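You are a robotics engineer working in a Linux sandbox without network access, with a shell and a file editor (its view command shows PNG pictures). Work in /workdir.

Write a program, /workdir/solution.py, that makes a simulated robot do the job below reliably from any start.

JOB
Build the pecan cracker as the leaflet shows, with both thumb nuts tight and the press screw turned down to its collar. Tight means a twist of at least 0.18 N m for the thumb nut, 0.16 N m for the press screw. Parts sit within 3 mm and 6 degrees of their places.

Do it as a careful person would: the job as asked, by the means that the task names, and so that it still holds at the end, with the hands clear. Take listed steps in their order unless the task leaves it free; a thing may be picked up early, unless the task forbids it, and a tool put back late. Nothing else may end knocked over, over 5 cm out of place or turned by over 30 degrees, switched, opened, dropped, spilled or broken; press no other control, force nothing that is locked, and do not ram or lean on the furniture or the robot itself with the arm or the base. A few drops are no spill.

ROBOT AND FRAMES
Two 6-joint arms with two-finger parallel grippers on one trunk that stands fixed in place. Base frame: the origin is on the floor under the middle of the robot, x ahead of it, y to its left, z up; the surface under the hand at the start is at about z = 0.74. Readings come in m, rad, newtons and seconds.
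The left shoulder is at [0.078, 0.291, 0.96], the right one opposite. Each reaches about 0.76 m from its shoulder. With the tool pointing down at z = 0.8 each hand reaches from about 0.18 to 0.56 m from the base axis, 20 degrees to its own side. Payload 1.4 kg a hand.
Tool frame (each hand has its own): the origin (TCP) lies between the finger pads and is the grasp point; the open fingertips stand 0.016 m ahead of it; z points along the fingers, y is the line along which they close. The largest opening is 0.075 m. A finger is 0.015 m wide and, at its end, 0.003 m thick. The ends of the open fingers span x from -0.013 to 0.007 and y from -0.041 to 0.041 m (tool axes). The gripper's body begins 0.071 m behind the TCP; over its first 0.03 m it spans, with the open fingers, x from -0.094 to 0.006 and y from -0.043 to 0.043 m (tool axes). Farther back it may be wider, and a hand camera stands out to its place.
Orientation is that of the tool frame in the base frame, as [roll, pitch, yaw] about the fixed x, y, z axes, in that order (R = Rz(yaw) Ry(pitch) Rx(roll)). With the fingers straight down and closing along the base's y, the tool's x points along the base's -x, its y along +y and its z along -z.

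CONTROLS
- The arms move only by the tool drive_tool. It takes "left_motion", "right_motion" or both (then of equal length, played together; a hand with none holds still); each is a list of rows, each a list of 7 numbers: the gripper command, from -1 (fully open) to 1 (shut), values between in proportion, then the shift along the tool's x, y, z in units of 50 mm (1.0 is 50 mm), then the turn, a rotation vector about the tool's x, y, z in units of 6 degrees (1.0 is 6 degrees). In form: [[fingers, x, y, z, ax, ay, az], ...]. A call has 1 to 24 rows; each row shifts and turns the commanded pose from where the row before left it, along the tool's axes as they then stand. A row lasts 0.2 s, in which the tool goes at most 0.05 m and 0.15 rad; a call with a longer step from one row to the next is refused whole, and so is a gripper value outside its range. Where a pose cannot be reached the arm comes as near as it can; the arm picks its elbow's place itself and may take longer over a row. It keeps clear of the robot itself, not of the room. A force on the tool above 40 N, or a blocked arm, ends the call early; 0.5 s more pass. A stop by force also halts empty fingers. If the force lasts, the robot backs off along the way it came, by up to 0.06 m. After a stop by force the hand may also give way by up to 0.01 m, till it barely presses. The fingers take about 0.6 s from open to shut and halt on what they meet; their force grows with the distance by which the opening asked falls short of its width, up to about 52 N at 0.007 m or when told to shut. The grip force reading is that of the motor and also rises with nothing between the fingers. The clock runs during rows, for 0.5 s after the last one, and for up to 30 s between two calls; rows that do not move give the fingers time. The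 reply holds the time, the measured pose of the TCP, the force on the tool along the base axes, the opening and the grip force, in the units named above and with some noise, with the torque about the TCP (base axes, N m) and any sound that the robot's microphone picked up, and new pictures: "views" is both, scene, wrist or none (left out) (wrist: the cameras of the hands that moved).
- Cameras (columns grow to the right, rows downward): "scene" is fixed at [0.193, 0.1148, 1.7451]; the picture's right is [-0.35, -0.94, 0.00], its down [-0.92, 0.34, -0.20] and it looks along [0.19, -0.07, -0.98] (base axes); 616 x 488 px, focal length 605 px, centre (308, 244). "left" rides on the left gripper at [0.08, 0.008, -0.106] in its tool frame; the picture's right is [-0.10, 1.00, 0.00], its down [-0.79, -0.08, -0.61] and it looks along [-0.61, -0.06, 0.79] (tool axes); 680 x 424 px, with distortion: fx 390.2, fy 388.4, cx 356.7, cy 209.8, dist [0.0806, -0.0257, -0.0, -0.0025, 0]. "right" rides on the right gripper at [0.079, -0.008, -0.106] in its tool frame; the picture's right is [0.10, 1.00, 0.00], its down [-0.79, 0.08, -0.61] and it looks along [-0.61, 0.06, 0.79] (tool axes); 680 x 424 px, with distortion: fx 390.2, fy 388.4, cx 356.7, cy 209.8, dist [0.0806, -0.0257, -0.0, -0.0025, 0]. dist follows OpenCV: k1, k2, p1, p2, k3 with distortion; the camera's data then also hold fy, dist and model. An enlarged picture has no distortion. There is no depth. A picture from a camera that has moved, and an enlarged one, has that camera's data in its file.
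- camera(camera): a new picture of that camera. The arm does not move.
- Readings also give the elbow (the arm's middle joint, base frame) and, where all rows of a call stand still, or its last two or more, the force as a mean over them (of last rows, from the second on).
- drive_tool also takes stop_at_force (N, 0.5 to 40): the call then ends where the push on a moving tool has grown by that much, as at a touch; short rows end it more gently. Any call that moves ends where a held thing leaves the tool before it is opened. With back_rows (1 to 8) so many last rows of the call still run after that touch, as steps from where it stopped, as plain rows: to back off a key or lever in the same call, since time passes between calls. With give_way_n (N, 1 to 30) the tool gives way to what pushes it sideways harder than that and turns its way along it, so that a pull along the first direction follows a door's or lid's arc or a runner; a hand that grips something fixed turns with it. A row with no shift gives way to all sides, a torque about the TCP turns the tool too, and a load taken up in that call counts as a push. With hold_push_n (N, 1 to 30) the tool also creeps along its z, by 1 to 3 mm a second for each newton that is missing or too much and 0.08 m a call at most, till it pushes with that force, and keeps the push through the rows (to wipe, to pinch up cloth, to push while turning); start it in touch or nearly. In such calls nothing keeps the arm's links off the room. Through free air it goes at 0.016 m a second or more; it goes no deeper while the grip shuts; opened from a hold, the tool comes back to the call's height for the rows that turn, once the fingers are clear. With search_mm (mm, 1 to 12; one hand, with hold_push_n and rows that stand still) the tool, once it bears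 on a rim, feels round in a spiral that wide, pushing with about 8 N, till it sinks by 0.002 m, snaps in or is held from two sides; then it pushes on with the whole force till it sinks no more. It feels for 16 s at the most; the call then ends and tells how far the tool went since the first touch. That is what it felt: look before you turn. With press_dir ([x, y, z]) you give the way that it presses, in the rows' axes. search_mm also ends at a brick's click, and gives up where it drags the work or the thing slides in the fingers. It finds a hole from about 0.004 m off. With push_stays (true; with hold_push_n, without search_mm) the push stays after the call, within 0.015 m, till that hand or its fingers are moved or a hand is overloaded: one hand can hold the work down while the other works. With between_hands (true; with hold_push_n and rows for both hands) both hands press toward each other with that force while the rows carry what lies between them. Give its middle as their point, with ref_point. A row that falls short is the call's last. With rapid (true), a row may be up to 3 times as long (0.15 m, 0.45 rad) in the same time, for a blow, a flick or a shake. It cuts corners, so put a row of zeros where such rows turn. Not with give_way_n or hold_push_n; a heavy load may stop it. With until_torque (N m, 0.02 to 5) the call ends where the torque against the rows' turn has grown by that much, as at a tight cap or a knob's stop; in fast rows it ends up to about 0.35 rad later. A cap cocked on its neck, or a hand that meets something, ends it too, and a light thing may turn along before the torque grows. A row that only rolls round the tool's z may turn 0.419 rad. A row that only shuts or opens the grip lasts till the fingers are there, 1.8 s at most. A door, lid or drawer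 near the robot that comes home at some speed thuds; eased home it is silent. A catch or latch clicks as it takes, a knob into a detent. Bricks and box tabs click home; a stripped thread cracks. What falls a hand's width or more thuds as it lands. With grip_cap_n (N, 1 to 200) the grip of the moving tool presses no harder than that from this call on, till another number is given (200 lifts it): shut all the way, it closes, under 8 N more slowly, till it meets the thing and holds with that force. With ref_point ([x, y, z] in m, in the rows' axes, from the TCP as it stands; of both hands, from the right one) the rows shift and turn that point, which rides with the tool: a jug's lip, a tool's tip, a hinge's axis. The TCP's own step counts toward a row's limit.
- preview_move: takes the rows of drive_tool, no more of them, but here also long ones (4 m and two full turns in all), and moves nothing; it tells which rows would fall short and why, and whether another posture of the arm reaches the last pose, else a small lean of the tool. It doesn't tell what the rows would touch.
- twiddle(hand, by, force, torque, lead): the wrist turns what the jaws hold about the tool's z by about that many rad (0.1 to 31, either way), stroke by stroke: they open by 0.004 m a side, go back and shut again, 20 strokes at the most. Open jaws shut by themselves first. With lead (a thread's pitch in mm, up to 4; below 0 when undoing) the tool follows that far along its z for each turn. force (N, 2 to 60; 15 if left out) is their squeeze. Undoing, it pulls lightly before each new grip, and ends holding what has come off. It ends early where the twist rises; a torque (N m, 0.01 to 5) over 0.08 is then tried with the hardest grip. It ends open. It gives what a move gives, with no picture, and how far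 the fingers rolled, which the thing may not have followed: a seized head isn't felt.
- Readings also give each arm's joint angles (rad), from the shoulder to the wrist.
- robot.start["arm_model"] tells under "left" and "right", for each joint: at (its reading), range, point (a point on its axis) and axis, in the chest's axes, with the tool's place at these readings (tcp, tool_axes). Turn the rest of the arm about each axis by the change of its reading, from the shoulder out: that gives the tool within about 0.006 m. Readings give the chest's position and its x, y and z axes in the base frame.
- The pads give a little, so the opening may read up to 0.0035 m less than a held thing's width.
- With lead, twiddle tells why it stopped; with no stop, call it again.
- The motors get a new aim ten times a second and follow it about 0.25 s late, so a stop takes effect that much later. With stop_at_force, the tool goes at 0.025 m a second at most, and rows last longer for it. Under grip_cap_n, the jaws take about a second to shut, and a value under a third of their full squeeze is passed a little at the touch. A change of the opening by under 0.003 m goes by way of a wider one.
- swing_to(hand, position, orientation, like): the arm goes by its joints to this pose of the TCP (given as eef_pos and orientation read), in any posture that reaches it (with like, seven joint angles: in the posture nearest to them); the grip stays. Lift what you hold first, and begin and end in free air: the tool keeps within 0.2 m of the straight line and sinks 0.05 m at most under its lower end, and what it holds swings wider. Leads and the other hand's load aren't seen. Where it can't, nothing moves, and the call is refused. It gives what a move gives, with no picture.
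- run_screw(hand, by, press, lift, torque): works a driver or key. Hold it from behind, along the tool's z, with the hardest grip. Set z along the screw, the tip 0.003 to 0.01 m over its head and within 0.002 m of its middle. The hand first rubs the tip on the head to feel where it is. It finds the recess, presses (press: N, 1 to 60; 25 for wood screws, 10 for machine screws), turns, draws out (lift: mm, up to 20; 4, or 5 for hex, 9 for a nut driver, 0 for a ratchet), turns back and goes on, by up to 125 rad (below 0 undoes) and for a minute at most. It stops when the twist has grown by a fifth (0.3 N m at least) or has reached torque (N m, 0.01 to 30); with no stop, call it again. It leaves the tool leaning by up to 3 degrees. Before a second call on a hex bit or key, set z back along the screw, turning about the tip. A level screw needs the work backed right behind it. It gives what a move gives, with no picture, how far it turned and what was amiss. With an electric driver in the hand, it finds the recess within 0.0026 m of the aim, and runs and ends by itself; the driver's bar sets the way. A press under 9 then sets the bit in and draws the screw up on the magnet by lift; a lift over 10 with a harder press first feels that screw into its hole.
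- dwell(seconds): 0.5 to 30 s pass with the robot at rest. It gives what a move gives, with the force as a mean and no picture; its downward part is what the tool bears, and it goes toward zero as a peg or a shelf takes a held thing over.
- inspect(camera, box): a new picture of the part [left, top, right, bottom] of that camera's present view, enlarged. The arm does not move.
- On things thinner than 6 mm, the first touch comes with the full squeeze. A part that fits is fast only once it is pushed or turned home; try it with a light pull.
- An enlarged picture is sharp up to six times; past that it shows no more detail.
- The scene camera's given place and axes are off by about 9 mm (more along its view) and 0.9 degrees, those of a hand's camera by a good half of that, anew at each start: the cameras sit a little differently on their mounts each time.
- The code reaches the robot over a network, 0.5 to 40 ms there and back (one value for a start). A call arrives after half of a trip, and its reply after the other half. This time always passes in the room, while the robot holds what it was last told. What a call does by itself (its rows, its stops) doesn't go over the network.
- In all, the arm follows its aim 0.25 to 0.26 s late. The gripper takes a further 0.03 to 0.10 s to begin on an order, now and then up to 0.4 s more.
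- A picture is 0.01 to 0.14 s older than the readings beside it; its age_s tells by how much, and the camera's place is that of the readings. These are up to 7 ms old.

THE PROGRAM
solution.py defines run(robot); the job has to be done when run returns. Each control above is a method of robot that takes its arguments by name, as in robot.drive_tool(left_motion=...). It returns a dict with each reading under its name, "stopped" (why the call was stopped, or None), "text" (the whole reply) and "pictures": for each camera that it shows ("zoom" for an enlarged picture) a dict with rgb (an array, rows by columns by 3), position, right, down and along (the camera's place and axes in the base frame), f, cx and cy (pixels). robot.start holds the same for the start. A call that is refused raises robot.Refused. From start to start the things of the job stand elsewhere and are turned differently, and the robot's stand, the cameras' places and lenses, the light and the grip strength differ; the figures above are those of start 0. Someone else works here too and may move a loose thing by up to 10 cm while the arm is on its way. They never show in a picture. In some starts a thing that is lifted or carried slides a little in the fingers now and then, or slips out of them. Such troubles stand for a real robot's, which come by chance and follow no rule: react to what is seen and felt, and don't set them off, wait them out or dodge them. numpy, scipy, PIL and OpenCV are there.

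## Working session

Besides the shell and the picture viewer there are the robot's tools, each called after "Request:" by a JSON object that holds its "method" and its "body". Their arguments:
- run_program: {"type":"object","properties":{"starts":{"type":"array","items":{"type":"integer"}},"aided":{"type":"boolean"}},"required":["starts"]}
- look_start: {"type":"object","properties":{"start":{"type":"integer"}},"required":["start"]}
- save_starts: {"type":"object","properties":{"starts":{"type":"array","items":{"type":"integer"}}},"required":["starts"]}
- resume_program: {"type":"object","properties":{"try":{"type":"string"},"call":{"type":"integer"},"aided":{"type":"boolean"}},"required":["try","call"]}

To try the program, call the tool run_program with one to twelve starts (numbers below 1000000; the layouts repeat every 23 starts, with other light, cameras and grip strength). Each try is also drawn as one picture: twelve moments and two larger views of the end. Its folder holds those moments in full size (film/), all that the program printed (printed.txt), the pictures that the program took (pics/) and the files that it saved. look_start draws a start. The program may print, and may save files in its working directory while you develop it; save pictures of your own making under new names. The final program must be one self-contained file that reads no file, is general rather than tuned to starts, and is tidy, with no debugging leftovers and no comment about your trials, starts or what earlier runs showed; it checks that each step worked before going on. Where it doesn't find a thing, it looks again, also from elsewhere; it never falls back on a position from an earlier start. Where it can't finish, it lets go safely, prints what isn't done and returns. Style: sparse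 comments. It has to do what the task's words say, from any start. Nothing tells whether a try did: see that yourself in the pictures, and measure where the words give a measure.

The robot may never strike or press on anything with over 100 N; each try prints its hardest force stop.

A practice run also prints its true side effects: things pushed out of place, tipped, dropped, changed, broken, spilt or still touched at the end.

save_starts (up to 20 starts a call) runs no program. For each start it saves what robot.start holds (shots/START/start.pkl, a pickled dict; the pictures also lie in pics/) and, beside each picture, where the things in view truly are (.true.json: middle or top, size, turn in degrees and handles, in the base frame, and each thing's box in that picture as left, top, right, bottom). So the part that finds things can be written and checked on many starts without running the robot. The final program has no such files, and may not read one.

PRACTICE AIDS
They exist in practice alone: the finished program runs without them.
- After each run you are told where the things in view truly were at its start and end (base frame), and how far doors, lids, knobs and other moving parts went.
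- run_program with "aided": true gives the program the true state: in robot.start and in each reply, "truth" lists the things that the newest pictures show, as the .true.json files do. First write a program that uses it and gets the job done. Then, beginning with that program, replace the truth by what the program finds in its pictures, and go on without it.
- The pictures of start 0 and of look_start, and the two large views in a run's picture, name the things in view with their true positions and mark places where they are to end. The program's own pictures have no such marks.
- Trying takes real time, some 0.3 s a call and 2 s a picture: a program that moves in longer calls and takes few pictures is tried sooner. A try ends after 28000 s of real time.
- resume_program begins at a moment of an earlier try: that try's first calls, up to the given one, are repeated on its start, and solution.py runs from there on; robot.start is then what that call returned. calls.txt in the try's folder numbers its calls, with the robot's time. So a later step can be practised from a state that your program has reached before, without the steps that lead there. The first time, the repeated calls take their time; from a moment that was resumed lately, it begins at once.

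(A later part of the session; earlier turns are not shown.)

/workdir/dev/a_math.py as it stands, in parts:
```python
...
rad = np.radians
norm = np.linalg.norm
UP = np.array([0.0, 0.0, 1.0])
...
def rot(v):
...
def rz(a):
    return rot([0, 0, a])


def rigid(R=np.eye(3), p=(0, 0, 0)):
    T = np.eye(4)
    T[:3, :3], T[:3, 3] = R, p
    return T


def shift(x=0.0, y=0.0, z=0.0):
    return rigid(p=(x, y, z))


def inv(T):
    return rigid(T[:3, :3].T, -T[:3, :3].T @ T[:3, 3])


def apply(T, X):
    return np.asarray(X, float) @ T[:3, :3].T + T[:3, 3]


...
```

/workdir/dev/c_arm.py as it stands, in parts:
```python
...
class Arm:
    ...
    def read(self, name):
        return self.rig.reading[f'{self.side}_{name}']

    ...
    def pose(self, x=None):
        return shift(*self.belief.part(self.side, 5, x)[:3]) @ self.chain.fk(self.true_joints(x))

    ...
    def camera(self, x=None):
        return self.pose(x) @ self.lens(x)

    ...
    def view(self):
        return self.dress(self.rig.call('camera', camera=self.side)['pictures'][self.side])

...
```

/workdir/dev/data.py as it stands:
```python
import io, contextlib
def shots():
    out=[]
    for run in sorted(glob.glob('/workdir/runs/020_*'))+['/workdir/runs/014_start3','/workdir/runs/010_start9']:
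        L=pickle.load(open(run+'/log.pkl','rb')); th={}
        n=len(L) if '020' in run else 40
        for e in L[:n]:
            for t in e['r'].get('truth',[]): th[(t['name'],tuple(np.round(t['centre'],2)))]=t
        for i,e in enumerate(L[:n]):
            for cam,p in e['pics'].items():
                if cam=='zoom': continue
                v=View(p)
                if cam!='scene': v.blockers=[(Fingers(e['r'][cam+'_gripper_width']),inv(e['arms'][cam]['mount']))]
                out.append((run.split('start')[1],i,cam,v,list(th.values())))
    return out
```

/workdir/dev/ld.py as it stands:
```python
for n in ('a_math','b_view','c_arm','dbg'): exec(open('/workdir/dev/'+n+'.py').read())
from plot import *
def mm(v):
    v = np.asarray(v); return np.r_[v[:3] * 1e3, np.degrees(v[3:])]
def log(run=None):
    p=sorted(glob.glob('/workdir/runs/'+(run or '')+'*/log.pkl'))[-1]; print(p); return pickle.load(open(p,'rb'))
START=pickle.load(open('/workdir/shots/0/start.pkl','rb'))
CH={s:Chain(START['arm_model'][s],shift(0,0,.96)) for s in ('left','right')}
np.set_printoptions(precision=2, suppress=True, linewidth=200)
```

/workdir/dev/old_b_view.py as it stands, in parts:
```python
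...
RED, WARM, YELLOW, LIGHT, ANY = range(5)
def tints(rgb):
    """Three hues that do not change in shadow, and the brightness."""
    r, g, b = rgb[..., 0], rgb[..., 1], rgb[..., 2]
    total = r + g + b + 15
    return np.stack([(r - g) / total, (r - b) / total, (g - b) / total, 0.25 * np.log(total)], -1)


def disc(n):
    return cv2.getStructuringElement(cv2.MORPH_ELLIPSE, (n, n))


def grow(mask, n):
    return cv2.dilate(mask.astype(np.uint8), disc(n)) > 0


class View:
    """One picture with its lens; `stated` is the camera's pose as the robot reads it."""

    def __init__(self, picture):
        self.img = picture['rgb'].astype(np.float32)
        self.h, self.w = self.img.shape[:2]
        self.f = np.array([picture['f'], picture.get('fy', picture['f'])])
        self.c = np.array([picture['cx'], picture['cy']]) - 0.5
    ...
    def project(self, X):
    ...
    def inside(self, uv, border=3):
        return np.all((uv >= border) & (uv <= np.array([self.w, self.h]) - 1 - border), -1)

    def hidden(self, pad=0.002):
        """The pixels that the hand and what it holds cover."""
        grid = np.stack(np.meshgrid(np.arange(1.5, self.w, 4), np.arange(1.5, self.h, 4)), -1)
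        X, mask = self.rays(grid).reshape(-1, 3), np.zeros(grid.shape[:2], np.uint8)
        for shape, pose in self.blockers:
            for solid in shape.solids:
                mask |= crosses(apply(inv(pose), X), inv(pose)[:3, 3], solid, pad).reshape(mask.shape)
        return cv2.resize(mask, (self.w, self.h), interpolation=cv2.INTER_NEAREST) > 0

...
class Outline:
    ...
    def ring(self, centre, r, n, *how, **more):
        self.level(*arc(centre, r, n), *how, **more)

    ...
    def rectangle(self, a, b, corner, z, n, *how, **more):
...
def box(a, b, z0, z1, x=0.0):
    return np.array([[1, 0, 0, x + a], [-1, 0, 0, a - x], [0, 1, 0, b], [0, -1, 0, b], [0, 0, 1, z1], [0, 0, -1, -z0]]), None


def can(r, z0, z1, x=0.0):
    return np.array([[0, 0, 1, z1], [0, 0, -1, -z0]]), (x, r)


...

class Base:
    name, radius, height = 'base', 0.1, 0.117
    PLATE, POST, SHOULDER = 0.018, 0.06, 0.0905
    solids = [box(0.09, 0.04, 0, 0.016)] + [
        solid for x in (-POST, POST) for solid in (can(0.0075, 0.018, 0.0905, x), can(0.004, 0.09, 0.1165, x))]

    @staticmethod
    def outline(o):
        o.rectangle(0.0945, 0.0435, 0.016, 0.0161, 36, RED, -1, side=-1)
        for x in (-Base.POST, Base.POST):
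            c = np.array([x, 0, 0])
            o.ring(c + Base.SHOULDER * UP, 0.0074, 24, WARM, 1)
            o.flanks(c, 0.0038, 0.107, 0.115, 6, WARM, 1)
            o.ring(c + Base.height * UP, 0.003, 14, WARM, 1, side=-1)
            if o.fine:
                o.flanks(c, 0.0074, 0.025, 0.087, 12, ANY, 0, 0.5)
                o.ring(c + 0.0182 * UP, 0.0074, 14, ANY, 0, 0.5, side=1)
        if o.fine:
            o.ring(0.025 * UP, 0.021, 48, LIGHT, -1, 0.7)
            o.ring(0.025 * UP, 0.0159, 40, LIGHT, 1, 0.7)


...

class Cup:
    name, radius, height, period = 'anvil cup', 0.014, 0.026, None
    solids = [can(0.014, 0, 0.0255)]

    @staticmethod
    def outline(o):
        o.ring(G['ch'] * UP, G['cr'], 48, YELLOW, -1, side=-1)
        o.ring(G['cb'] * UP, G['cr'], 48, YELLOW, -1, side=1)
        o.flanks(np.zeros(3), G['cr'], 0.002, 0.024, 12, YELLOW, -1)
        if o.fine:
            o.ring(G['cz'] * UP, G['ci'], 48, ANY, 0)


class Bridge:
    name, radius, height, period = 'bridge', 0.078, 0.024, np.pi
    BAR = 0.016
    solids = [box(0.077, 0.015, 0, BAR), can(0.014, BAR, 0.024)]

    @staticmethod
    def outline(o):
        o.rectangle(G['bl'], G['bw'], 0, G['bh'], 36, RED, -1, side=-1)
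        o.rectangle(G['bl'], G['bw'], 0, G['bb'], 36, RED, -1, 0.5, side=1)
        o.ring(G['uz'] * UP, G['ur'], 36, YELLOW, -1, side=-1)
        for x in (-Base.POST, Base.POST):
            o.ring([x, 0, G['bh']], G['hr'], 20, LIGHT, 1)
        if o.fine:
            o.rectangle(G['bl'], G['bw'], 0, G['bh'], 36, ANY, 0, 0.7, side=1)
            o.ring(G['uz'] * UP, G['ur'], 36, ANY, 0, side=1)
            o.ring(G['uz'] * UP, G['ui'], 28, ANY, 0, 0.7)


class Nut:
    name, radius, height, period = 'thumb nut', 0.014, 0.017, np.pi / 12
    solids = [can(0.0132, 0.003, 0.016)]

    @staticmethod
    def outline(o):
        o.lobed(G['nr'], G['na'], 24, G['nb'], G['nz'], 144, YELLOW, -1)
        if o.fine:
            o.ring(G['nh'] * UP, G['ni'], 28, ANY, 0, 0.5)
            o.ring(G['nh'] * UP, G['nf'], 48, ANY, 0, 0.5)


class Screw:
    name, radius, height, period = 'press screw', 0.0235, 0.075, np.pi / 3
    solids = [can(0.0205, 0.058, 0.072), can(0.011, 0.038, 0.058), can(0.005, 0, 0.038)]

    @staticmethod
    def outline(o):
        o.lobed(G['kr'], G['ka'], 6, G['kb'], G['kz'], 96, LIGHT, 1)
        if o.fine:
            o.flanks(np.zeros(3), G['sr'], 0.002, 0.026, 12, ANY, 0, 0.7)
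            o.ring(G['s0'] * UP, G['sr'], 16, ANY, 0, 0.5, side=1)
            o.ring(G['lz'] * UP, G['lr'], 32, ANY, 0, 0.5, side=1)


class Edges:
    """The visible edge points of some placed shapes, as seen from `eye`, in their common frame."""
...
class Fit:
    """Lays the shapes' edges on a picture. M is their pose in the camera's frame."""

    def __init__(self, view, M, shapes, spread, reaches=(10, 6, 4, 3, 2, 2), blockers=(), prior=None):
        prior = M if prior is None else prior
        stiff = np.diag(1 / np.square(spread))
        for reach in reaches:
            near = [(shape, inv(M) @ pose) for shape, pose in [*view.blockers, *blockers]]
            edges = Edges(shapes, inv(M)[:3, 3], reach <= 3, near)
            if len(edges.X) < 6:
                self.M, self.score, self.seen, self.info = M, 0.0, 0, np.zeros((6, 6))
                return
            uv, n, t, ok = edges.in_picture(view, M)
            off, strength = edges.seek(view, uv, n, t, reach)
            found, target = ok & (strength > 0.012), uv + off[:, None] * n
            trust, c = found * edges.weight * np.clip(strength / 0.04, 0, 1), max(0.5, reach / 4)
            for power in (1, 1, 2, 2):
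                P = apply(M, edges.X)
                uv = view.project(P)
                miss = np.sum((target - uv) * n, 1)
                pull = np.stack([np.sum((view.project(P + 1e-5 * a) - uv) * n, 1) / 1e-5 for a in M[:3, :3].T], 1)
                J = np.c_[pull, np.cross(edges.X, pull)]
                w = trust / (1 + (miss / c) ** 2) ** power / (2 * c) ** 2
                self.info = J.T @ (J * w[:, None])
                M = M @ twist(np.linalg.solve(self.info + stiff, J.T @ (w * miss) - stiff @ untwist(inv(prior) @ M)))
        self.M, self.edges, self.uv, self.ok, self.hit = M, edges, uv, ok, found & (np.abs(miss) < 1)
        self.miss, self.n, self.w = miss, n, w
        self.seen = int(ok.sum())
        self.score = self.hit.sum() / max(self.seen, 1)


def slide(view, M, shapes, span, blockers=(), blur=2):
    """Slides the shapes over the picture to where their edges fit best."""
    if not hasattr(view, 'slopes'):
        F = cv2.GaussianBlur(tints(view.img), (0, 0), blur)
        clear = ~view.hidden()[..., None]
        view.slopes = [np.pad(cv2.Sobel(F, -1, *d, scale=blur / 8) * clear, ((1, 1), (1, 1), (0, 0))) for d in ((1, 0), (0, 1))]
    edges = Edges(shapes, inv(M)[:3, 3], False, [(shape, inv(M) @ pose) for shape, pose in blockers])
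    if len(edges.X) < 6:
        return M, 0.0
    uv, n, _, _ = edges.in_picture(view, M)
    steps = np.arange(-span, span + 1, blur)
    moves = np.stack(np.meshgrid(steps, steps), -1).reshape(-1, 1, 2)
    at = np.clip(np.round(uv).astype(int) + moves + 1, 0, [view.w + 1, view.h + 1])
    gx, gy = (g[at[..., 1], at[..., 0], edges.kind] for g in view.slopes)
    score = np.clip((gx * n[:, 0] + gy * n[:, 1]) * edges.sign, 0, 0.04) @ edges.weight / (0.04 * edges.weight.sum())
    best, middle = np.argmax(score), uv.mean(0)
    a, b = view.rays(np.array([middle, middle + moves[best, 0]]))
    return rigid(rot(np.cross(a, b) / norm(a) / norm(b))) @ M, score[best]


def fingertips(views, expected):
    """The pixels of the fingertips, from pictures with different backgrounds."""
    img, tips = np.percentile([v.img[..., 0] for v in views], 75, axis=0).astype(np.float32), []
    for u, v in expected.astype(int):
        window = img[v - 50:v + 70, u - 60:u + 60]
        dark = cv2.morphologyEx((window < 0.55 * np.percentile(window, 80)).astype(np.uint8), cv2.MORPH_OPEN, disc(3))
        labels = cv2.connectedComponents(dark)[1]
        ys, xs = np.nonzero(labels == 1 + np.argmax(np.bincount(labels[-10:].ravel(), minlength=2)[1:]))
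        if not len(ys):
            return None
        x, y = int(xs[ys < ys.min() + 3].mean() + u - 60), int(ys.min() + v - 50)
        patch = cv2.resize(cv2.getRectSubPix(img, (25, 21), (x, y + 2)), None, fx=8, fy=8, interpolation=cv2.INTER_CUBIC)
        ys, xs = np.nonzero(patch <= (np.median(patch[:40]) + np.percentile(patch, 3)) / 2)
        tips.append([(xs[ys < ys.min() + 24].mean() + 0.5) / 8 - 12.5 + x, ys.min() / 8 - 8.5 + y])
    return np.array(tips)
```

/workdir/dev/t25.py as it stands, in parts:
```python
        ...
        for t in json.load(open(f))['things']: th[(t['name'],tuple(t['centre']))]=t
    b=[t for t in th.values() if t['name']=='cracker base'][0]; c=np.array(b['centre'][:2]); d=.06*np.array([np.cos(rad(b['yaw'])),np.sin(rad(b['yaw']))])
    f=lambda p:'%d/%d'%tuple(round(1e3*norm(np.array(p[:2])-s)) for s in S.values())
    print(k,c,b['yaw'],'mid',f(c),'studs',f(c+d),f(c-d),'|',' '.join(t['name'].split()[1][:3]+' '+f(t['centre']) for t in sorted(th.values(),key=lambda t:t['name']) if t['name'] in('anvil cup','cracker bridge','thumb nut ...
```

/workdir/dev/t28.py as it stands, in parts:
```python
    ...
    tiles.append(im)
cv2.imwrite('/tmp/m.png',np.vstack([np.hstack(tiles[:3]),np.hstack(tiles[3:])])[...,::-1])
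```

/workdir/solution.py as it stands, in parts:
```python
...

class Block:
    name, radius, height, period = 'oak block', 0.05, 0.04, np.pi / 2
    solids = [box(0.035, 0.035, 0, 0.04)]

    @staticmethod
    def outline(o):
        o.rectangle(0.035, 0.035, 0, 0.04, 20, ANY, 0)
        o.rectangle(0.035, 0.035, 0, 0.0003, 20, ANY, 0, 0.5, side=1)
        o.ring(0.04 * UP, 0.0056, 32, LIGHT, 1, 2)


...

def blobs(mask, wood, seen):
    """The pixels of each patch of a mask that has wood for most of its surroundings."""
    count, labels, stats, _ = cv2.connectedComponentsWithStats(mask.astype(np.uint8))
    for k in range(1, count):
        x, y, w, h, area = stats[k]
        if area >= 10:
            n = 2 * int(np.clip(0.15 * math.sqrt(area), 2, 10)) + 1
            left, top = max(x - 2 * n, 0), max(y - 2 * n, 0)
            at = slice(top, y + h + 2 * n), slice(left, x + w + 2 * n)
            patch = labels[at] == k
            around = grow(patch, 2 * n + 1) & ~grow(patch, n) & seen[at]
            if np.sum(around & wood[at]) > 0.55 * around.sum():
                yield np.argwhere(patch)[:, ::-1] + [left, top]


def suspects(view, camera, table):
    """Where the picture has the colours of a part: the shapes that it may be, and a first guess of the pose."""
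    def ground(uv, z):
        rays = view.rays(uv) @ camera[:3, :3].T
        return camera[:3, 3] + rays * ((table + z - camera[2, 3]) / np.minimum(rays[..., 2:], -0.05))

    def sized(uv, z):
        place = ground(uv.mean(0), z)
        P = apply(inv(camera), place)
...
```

```bash
cd /workdir/dev; cp b_view.py old_b_view.py; cp c_arm.py old_c_arm.py; python3 - <<'EOF'
s=open('b_view.py').read()
a=s.index('def suspects(view'); b=s.index('def fingertips(')
new='''class Colours:
    """Sorts a picture's pixels by how they differ from the table's wood."""

    def __init__(self, view, camera, table):
        self.view, self.camera, self.table = view, camera, table
        F, self.seen = tints(cv2.GaussianBlur(view.img, (0, 0), 0.7)), ~view.hidden(0.003)
        X = self.ground(np.stack(np.meshgrid(np.arange(0, view.w, 4), np.arange(0, view.h, 4)), -1), 0)
        near = (np.abs(X[..., 0] - 0.42) < 0.22) & (np.abs(X[..., 1] - 0.1) < 0.4)
        sample = F[::4, ::4][near & self.seen[::4, ::4] & (F[::4, ::4, YELLOW] > 0.05) & (F[::4, ::4, LIGHT] > 1.35)]
        if len(sample) < 100:
            sample, self.seen = F[0], np.zeros_like(self.seen)
        usual = np.median(sample, 0)
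        red, _, yellow, light = np.moveaxis(F - usual, -1, 0)
        grey = F[..., WARM] < 0.6 * usual[WARM]
        self.paint = (red > 0.11) & (yellow < 0.01) & self.seen
        self.brass = ((yellow > 0.075) & (light > -0.3) | (red < -0.035) & (light > 0.03) & (F[..., YELLOW] > 0.05)) & self.seen
        self.dark = (light < -0.08) & grey & self.seen
        self.black = (light < -0.19) & self.seen
        self.pale = (light > -0.08) & (F[..., WARM] < 0.4 * usual[WARM]) & self.seen
        self.wood = ~grey & (light > -0.25) & ~self.paint & self.seen

    def ground(self, uv, z):
        rays, eye = self.view.rays(uv) @ self.camera[:3, :3].T, self.camera[:3, 3]
        return eye + rays * ((self.table + z - eye[2]) / np.minimum(rays[..., 2:], -0.05))

    def at(self, mask, X):
        """The mask's values at points of the room."""
        P = apply(inv(self.camera), X)
        uv = self.view.project(P)
        u, v = np.moveaxis(np.clip(uv, 0, [self.view.w - 1, self.view.h - 1]).astype(int), -1, 0)
        return mask[v, u] & self.view.inside(uv) & (P[..., 2] > 0.05)

    def sized(self, uv, z):
        """The foot and the radius of a round thing that shows these pixels at a height."""
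        place = self.ground(uv.mean(0), z)
        P = apply(inv(self.camera), place)
        return place - z * UP, math.sqrt(len(uv) / np.pi * P[2] / norm(P)) * P[2] / self.view.f[0]

    def suspects(self):
        """Where the picture has the colours of a part: the shapes that it may be, and a first guess of the pose."""
        found = []
        for uv in blobs(closed(self.paint | self.brass & grow(self.paint, 9), 7), self.wood, self.seen):
            if self.sized(uv, 0.016)[1] > 0.025:
                middle, sides, angle = cv2.minAreaRect(self.ground(uv[::3], 0.016)[:, :2].astype(np.float32))
                yaw = rad(angle) + np.pi / 2 * (sides[1] > sides[0])
                found.append(([Base] if min(sides) > 0.065 else [Bridge], rigid(rz(yaw), (*middle, self.table))))
        others = grow(self.paint | self.brass, 9)
        for mask, shapes, z, least, most in ((closed(self.brass, 5), [Cup, Nut], 0.011, 0.0095, 0.022),
                                             (opened(closed(self.dark, 5), 7), [Screw], 0.066, 0.016, 0.032),
                                             (self.black & ~others, [Block], 0.04, 0.0035, 0.0075)):
            for uv in blobs(mask, self.wood & ~others if Block in shapes else self.wood, self.seen, 0.9 if Block in shapes else 0.55):
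                place, radius = self.sized(uv, z)
                if least < radius < most and np.ptp(uv, axis=0).max() < 2.2 * math.sqrt(len(uv)):
                    found.append((shapes, shift(*place)))
        return [(shapes, T) for shapes, T in found if 0.16 < T[0, 3] < 0.78 and abs(T[1, 3]) < 0.58]


'''
s=s[:a]+new+s[b:]
s=s.replace('''def blobs(mask, wood, seen):
    """The pixels of each patch of a mask that has wood for most of its surroundings."""''','''def match(view, shape, M, spread, reaches, span=0.0, prior=None, turns=1, extras=()):
    """The best fit of one shape; with a span (in m) it is first slid over the level on which it stands."""
    spread, shapes, fits = np.r_[spread[:5], spread[5] if shape.period else 0.001], [(shape, np.eye(4)), *extras], []
    for k in range(turns):
        turn = rigid(rz(shape.period * k / turns))
        start = M @ turn
        if span:
            centre = apply(start, shape.height / 2 * UP)
            pixels = int(np.clip(span * view.f[0] / centre[2], 8, 90))
            slid = apply(slide(view, start, shapes, pixels, 2 + pixels // 50), shape.height / 2 * UP)
            start = shift(*slid * (centre @ M[:3, 2]) / (slid @ M[:3, 2]) - centre) @ start
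        fits.append(Fit(view, start, shapes, spread, reaches, None if prior is None else prior @ turn))
    return max(fits, key=lambda fit: fit.score)


def blobs(mask, wood, seen, share=0.55):
    """The pixels of each patch of a mask that has wood for most of its surroundings."""''')
s=s.replace('> 0.55 * around.sum()','> share * around.sum()')
s=s.replace('''def grow(mask, n):
    return cv2.dilate(mask.astype(np.uint8), disc(n)) > 0
''','''def grow(mask, n):
    return cv2.dilate(mask.astype(np.uint8), disc(n)) > 0


def closed(mask, n):
    return ~grow(~grow(mask, n), n)


def opened(mask, n):
    return grow(~grow(~mask, n), n)
''')
# blockers now live in the view alone
s=s.replace("reaches=(10, 6, 4, 3, 2, 2), blockers=(), prior=None):","reaches, prior=None):")
s=s.replace("for shape, pose in [*view.blockers, *blockers]]\n            edges","for shape, pose in view.blockers]\n            edges")
s=s.replace("def slide(view, M, shapes, span, blockers=(), blur=2):","def slide(view, M, shapes, span, blur):")
s=s.replace('''    if not hasattr(view, 'slopes'):
        F = cv2.GaussianBlur(tints(view.img), (0, 0), blur)
        clear = ~view.hidden()[..., None]
        view.slopes = [np.pad(cv2.Sobel(F, -1, *d, scale=blur / 8) * clear, ((1, 1), (1, 1), (0, 0))) for d in ((1, 0), (0, 1))]
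    edges = Edges(shapes, inv(M)[:3, 3], False, [(shape, inv(M) @ pose) for shape, pose in blockers])
    if len(edges.X) < 6:
        return M, 0.0
''','''    F, clear = cv2.GaussianBlur(tints(view.img), (0, 0), blur), ~view.hidden(0)[..., None]
    slopes = [np.pad(cv2.Sobel(F, -1, *d, scale=blur / 8) * clear, ((1, 1), (1, 1), (0, 0))) for d in ((1, 0), (0, 1))]
    edges = Edges(shapes, inv(M)[:3, 3], False)
''')
s=s.replace("for g in view.slopes)","for g in slopes)")
s=s.replace('''@ edges.weight / (0.04 * edges.weight.sum())
    best, middle = np.argmax(score), uv.mean(0)
    a, b = view.rays(np.array([middle, middle + moves[best, 0]]))
    return rigid(rot(np.cross(a, b) / norm(a) / norm(b))) @ M, score[best]''','''@ edges.weight
    a, b = view.rays(uv.mean(0) + [(0, 0), moves[np.argmax(score), 0]])
    return rigid(rot(np.cross(a, b) / norm(a) / norm(b))) @ M''')
s=s.replace('''    def hidden(self, pad=0.002):
        """The pixels that the hand and what it holds cover."""''','''    def hidden(self, pad):
        """The pixels that the blockers cover."""''')
s=s.replace('''class Block:
    name, radius, height, period = 'oak block', 0.05, 0.04, np.pi / 2
    solids = [box(0.035, 0.035, 0, 0.04)]

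    @staticmethod
    def outline(o):
        o.rectangle(0.035, 0.035, 0, 0.04, 20, ANY, 0)
        o.rectangle(0.035, 0.035, 0, 0.0003, 20, ANY, 0, 0.5, side=1)
        o.ring(0.04 * UP, 0.0056, 32, LIGHT, 1, 2)
''','''class Block:
    """A wooden block that is only in the way; it is known by the hole in its top."""
    name, radius, height = 'block', 0.05, 0.04
    solids = [can(0.048, 0, 0.04)]
''')
s=s.replace('''class Base:
    name, radius, height, period = 'base', 0.1, 0.117, np.pi
''','''class Base:
    name, radius, height, period, TURNS = 'base', 0.1, 0.117, np.pi, 1
''')
s=s.replace('''class Cup:
    name, radius, height, period = 'anvil cup', 0.014, 0.026, 0
    HOLD, WIDTH, OPEN = 0.011, 0.027, 0.048
''','''# For each loose part: HOLD is the fingertips' height on it, WIDTH and OPEN are gripper openings; TOUCH, REST and
# HOME are its heights over the table when it first meets the cracker, when it has slid on and when it is home.

class Cup:
    name, radius, height, period, TURNS = 'anvil cup', 0.014, 0.026, 0, 1
    HOLD, WIDTH, OPEN = 0.014, 0.027, 0.046
    TOUCH, REST, HOME, LEAD = 0.025, 0.018, 0.018, 0
''')
s=s.replace('''    name, radius, height, period = 'bridge', 0.078, 0.024, np.pi
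    HOLD, WIDTH, OPEN = 0.0175, 0.0283, 0.048
''','''    name, radius, height, period, TURNS = 'bridge', 0.078, 0.024, np.pi, 1
    HOLD, WIDTH, OPEN = 0.0175, 0.0283, 0.046
    TOUCH, REST, HOME, LEAD = 0.1165, 0.0905, 0.0905, 0
''')
s=s.replace('''    name, radius, height, period = 'thumb nut', 0.014, 0.017, np.pi / 12
    HOLD, WIDTH, OPEN = 0.004, 0.0265, 0.046
''','''    name, radius, height, period, TURNS = 'thumb nut', 0.014, 0.017, np.pi / 12, 5
    HOLD, WIDTH, OPEN = 0.004, 0.0265, 0.046
    TOUCH, REST, HOME, LEAD = 0.117, 0.1135, 0.1065, 0.00125
''')
s=s.replace('''    name, radius, height, period = 'press screw', 0.0235, 0.075, np.pi / 3
    HOLD, WIDTH, OPEN = 0.058, 0.042, 0.066
''','''    name, radius, height, period, TURNS = 'press screw', 0.0235, 0.075, np.pi / 3, 4
    HOLD, WIDTH, OPEN = 0.058, 0.042, 0.066
    TOUCH, REST, HOME, LEAD = 0.1145, 0.0875, 0.0765, 0.0015
''')
open('b_view.py','w').write(s)
EOF
cat > t29.py <<'EOF'
exec(open('ld.py').read()); exec(open('data.py').read()); import time, collections
NAME={Base:'cracker base',Bridge:'cracker bridge',Cup:'anvil cup',Nut:'thumb nut',Screw:'press screw',Block:'oak block'}
fp=[];miss=[];tp=collections.Counter();t0=time.time();S=shots()
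def crop(v,p,txt):
    P=apply(inv(v.stated),p); uv=v.project(P); r=int(max(20,v.f[0]*.07/P[2]))
    c=cv2.resize(cv2.getRectSubPix(v.img,(2*r,2*r),tuple(uv.astype(float))),(90,90)).astype(np.uint8).copy(); cv2.putText(c,txt,(0,10),0,.35,(0,255,255)); return c
for run,i,cam,v,th in S:
    f=Colours(v,v.stated,.74).suspects(); used=set(); hid=v.hidden(.004)
    for shapes,T in f:
        m=[k for k,t in enumerate(th) if t['name'] in [NAME[s] for s in shapes] and norm(T[:2,3]-t['centre'][:2])<.05]
        if m: used|=set(m); tp[shapes[0].name]+=1
        else: fp.append((shapes[0].name,crop(v,T[:3,3]+[0,0,shapes[0].height*.8],f'{run}{cam[0]} {shapes[0].__name__}')))
    for k,t in enumerate(th):
        if t['name'] in NAME.values() and k not in used:
            P=apply(inv(v.stated),t['centre']); uv=v.project(P)
            if P[2]>0 and v.inside(uv,25) and not hid[int(uv[1])-12:int(uv[1])+12,int(uv[0])-12:int(uv[0])+12].any() and not (run=='1' and cam=='scene'): miss.append((t['name'],crop(v,t['centre'],f'{run}{cam[0]} '+t['name'].split()[1])))
print(len(S),tp,collections.Counter(n for n,_ in fp),collections.Counter(n for n,_ in miss),time.time()-t0)
tiles=[c for n,c in fp if n=='block']; tiles+=[np.zeros((90,90,3),np.uint8)]*(-len(tiles)%12 or 12)+[c for _,c in miss]; tiles+=[tiles[0]*0]*(-len(tiles)%12)
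cv2.imwrite('/tmp/m.png',np.vstack([np.hstack(tiles[k:k+12]) for k in range(0,len(tiles),12)])[...,::-1])
EOF
python3 t29.py
```

```text
104 Counter({'anvil cup': 163, 'base': 83, 'bridge': 39, 'press screw': 23, 'block': 12}) Counter({'block': 24, 'press screw': 19, 'anvil cup': 17, 'bridge': 11, 'base': 6}) Counter({'oak block': 20, 'press screw': 10, 'thumb nut': 3, 'cracker bridge': 2}) 19.646706104278564
```

View /tmp/m.png

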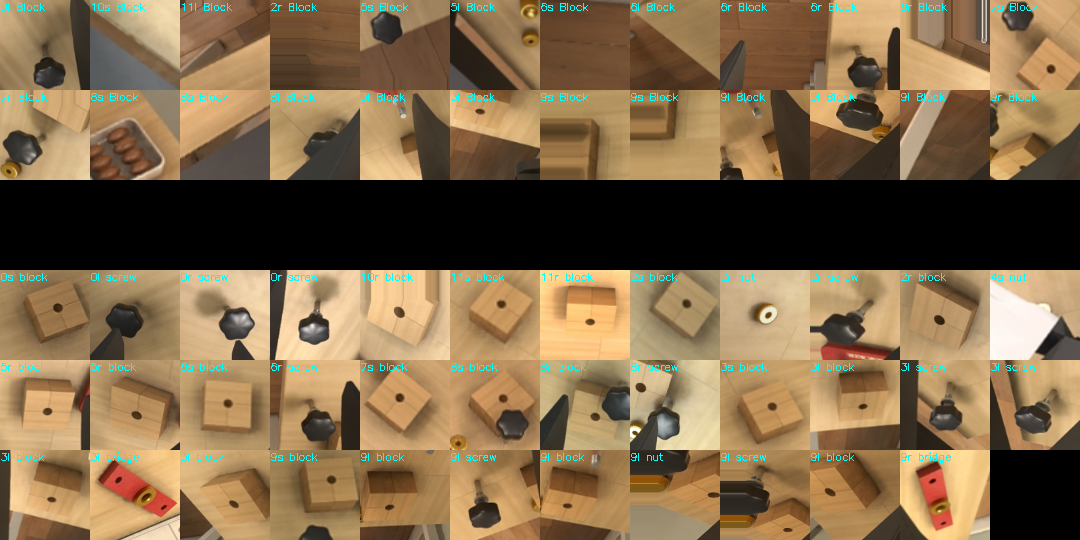

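```bash
cd /workdir/dev; cat > t30.py <<'EOF'
exec(open('ld.py').read()); exec(open('data.py').read())
S=shots(); pickle.dump([(a,b,c,None,t) for a,b,c,v,t in S],open('/tmp/s.pkl','wb'))
for run,i,cam,v,th in S:
    c=Colours(v,v.stated,.74); f=c.suspects()
    for t in th:
        if t['name'] not in('press screw','cracker bridge'): continue
        sh=Screw if 'screw' in t['name'] else Bridge
        if any(sh in s and norm(T[:2,3]-t['centre'][:2])<.05 for s,T in f): continue
        P=apply(inv(v.stated),np.array(t['centre'])+[0,0,.03*(sh is Screw)]); uv=v.project(P)
        if P[2]<0 or not v.inside(uv,25) or not c.seen[int(uv[1]),int(uv[0])]: continue
        if sh is Bridge: print(run,cam,'bridge',[(s[0].name,T[:2,3]-t['centre'][:2]) for s,T in f if s[0] in(Base,Bridge)]); continue
        out=[]
        for b in blobs(opened(closed(c.dark,5),7),c.wood,c.seen,-1):
            if norm(b.mean(0)-uv)<50: out.append((round(c.sized(b,.066)[1],4),round(np.ptp(b,axis=0).max()/math.sqrt(len(b)),2),(c.sized(b,.066)[0][:2]-t['centre'][:2])))
        print(run,cam,'screw',out,[len(b) for b in blobs(opened(closed(c.dark,5),7),c.wood,c.seen) if norm(b.mean(0)-uv)<50])
EOF
python3 t30.py
```

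```text
0 left screw [] []
0 right screw [(np.float64(0.0142), np.float64(1.73), array([0.  , 0.01]))] [1053]
0 right screw [(np.float64(0.0148), np.float64(1.49), array([-0.01,  0.01]))] [681]
1 scene bridge []
1 right bridge [('base', array([ 0.06, -0.29]))]
10 left screw [(np.float64(0.0144), np.float64(1.13), array([ 0.01, -0.03]))] []
2 left screw [(np.float64(0.0155), np.float64(1.12), array([-0.01, -0.  ]))] [766]
2 right screw [(np.float64(0.0042), np.float64(1.24), array([-0.02, -0.03])), (np.float64(0.0181), np.float64(1.54), array([0.  , 0.01]))] [79]
6 right screw [(np.float64(0.0153), np.float64(1.12), array([0.02, 0.  ]))] [766]
8 right screw [(np.float64(0.0131), np.float64(1.75), array([-0.01,  0.02]))] [750]
3 right bridge [('base', array([-0.07, -0.18]))]
3 left screw [(np.float64(0.0127), np.float64(1.82), array([0.01, 0.  ]))] []
3 left screw [(np.float64(0.0027), np.float64(1.04), array([0.02, 0.04])), (np.float64(0.015), np.float64(1.26), array([0., 0.]))] [33, 905]
3 left bridge [('base', array([-0.05, -0.18]))]
9 left screw [(np.float64(0.0153), np.float64(1.41), array([-0.03, -0.01]))] [614]
9 left screw [(np.float64(0.0128), np.float64(1.22), array([-0.01,  0.  ]))] [1683]
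9 right bridge [('base', array([ 0.13, -0.16]))]
9 right bridge [('base', array([ 0.14, -0.17]))]
```

```bash
cd /workdir/dev; cat > t31.py <<'EOF'
exec(open('ld.py').read()); exec(open('data.py').read())
S=shots(); B=[];K=[]
for run,i,cam,v,th in S:
    c=Colours(v,v.stated,.74); f=c.suspects(); F=tints(cv2.GaussianBlur(v.img,(0,0),.7)); us=np.median(F[c.wood],0) if c.wood.any() else 0
    for t in th:
        if t['name']=='cracker bridge':
            P=apply(inv(v.stated),np.array(t['centre'])); uv=v.project(P)
            if P[2]<0 or not v.inside(uv,25) or not c.seen[int(uv[1]),int(uv[0])] or (run,cam)==('1','scene'): continue
            ok=any(Bridge in s and norm(T[:2,3]-t['centre'][:2])<.05 for s,T in f)
            if not ok:
                w=(slice(max(0,int(uv[1])-60),int(uv[1])+60),slice(max(0,int(uv[0])-60),int(uv[0])+60)); d=(F-us)[w].reshape(-1,4); r=d[d[:,0]>.08]
                print(run,cam,len(r),np.percentile(r,[10,50,90],axis=0).T.tolist() if len(r) else '',c.paint[w].sum(),[ (len(b),round(c.sized(b,.016)[1],3)) for b in blobs(closed(c.paint|c.brass&grow(c.paint,9),7),c.wood,c.seen,-1) if norm(b.mean(0)-uv)<80])
EOF
python3 t31.py | sed 's/\([0-9]\.[0-9][0-9][0-9]\)[0-9]*/\1/g'
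```

```text
1 right 2722 [[0.153, 0.319, 0.338], [0.206, 0.286, 0.324], [-0.054, -0.022, 0.114], [-0.295, -0.200, -0.125]] 1557 [(1797, np.float64(0.025))]
3 right 3168 [[0.145, 0.294, 0.345], [0.155, 0.236, 0.301], [-0.071, -0.064, 0.052], [-0.240, -0.117, -0.088]] 2226 [(2254, np.float64(0.025)), (381, np.float64(0.012))]
3 left 5639 [[0.168, 0.302, 0.346], [0.181, 0.240, 0.303], [-0.070, -0.064, 0.048], [-0.241, -0.077, -0.059]] 4826 [(3803, np.float64(0.024)), (1789, np.float64(0.019))]
9 right 2927 [[0.135, 0.274, 0.319], [0.147, 0.212, 0.287], [-0.074, -0.063, 0.033], [-0.288, -0.104, -0.081]] 2413 [(1977, np.float64(0.023)), (689, np.float64(0.016))]
9 right 2912 [[0.142, 0.197, 0.267], [0.093, 0.134, 0.268], [-0.070, -0.066, -0.008], [-0.246, -0.071, -0.045]] 1472 [(1729, np.float64(0.019))]
```

```bash
cd /workdir/dev; python3 - <<'EOF'
s=open('b_view.py').read()
s=s.replace("        self.black = (light < -0.19) & self.seen\n","        self.pit = (light < cv2.medianBlur((100 + 100 * light).astype(np.uint8), 41) / 100 - 1.14) & self.seen\n")
s=s.replace("""closed(self.paint | self.brass & grow(self.paint, 9), 7), self.wood, self.seen):
            if self.sized(uv, 0.016)[1] > 0.025:""","""closed(self.paint | self.brass, 9), self.wood, self.seen):
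            if self.sized(uv, 0.016)[1] > 0.022 and self.paint[uv[:, 1], uv[:, 0]].mean() > 0.4:""")
s=s.replace("[Screw], 0.066, 0.016, 0.032)","[Screw], 0.066, 0.012, 0.03)")
s=s.replace("(self.black & ~others, [Block], 0.04, 0.0035, 0.0075)):","(self.pit, [Block], 0.04, 0.0038, 0.0068)):")
s=s.replace("""        others = grow(self.paint | self.brass, 9)
""","""        plain = self.wood & ~grow(self.paint | self.brass | self.dark & ~self.pit, 5)
""")
s=s.replace("""            for uv in blobs(mask, self.wood & ~others if Block in shapes else self.wood, self.seen, 0.9 if Block in shapes else 0.55):
                place, radius = self.sized(uv, z)
                if least < radius < most and np.ptp(uv, axis=0).max() < 2.2 * math.sqrt(len(uv)):""","""            around, share, length = (plain, 0.95, 0.85) if Block in shapes else (self.wood, 0.55, 1.25)
            for uv in blobs(mask, around, self.seen, share):
                place, radius = self.sized(uv, z)
                if least < radius < most and norm(uv - uv.mean(0), axis=1).max() < length * math.sqrt(len(uv)):""")
open('b_view.py','w').write(s)
EOF
python3 t29.py
```

```text
104 Counter({'anvil cup': 163, 'base': 83, 'bridge': 44, 'press screw': 32, 'block': 32}) Counter({'press screw': 29, 'base': 16, 'bridge': 11, 'anvil cup': 11}) Counter({'press screw': 4, 'thumb nut': 3, 'oak block': 1}) 18.468763828277588
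```

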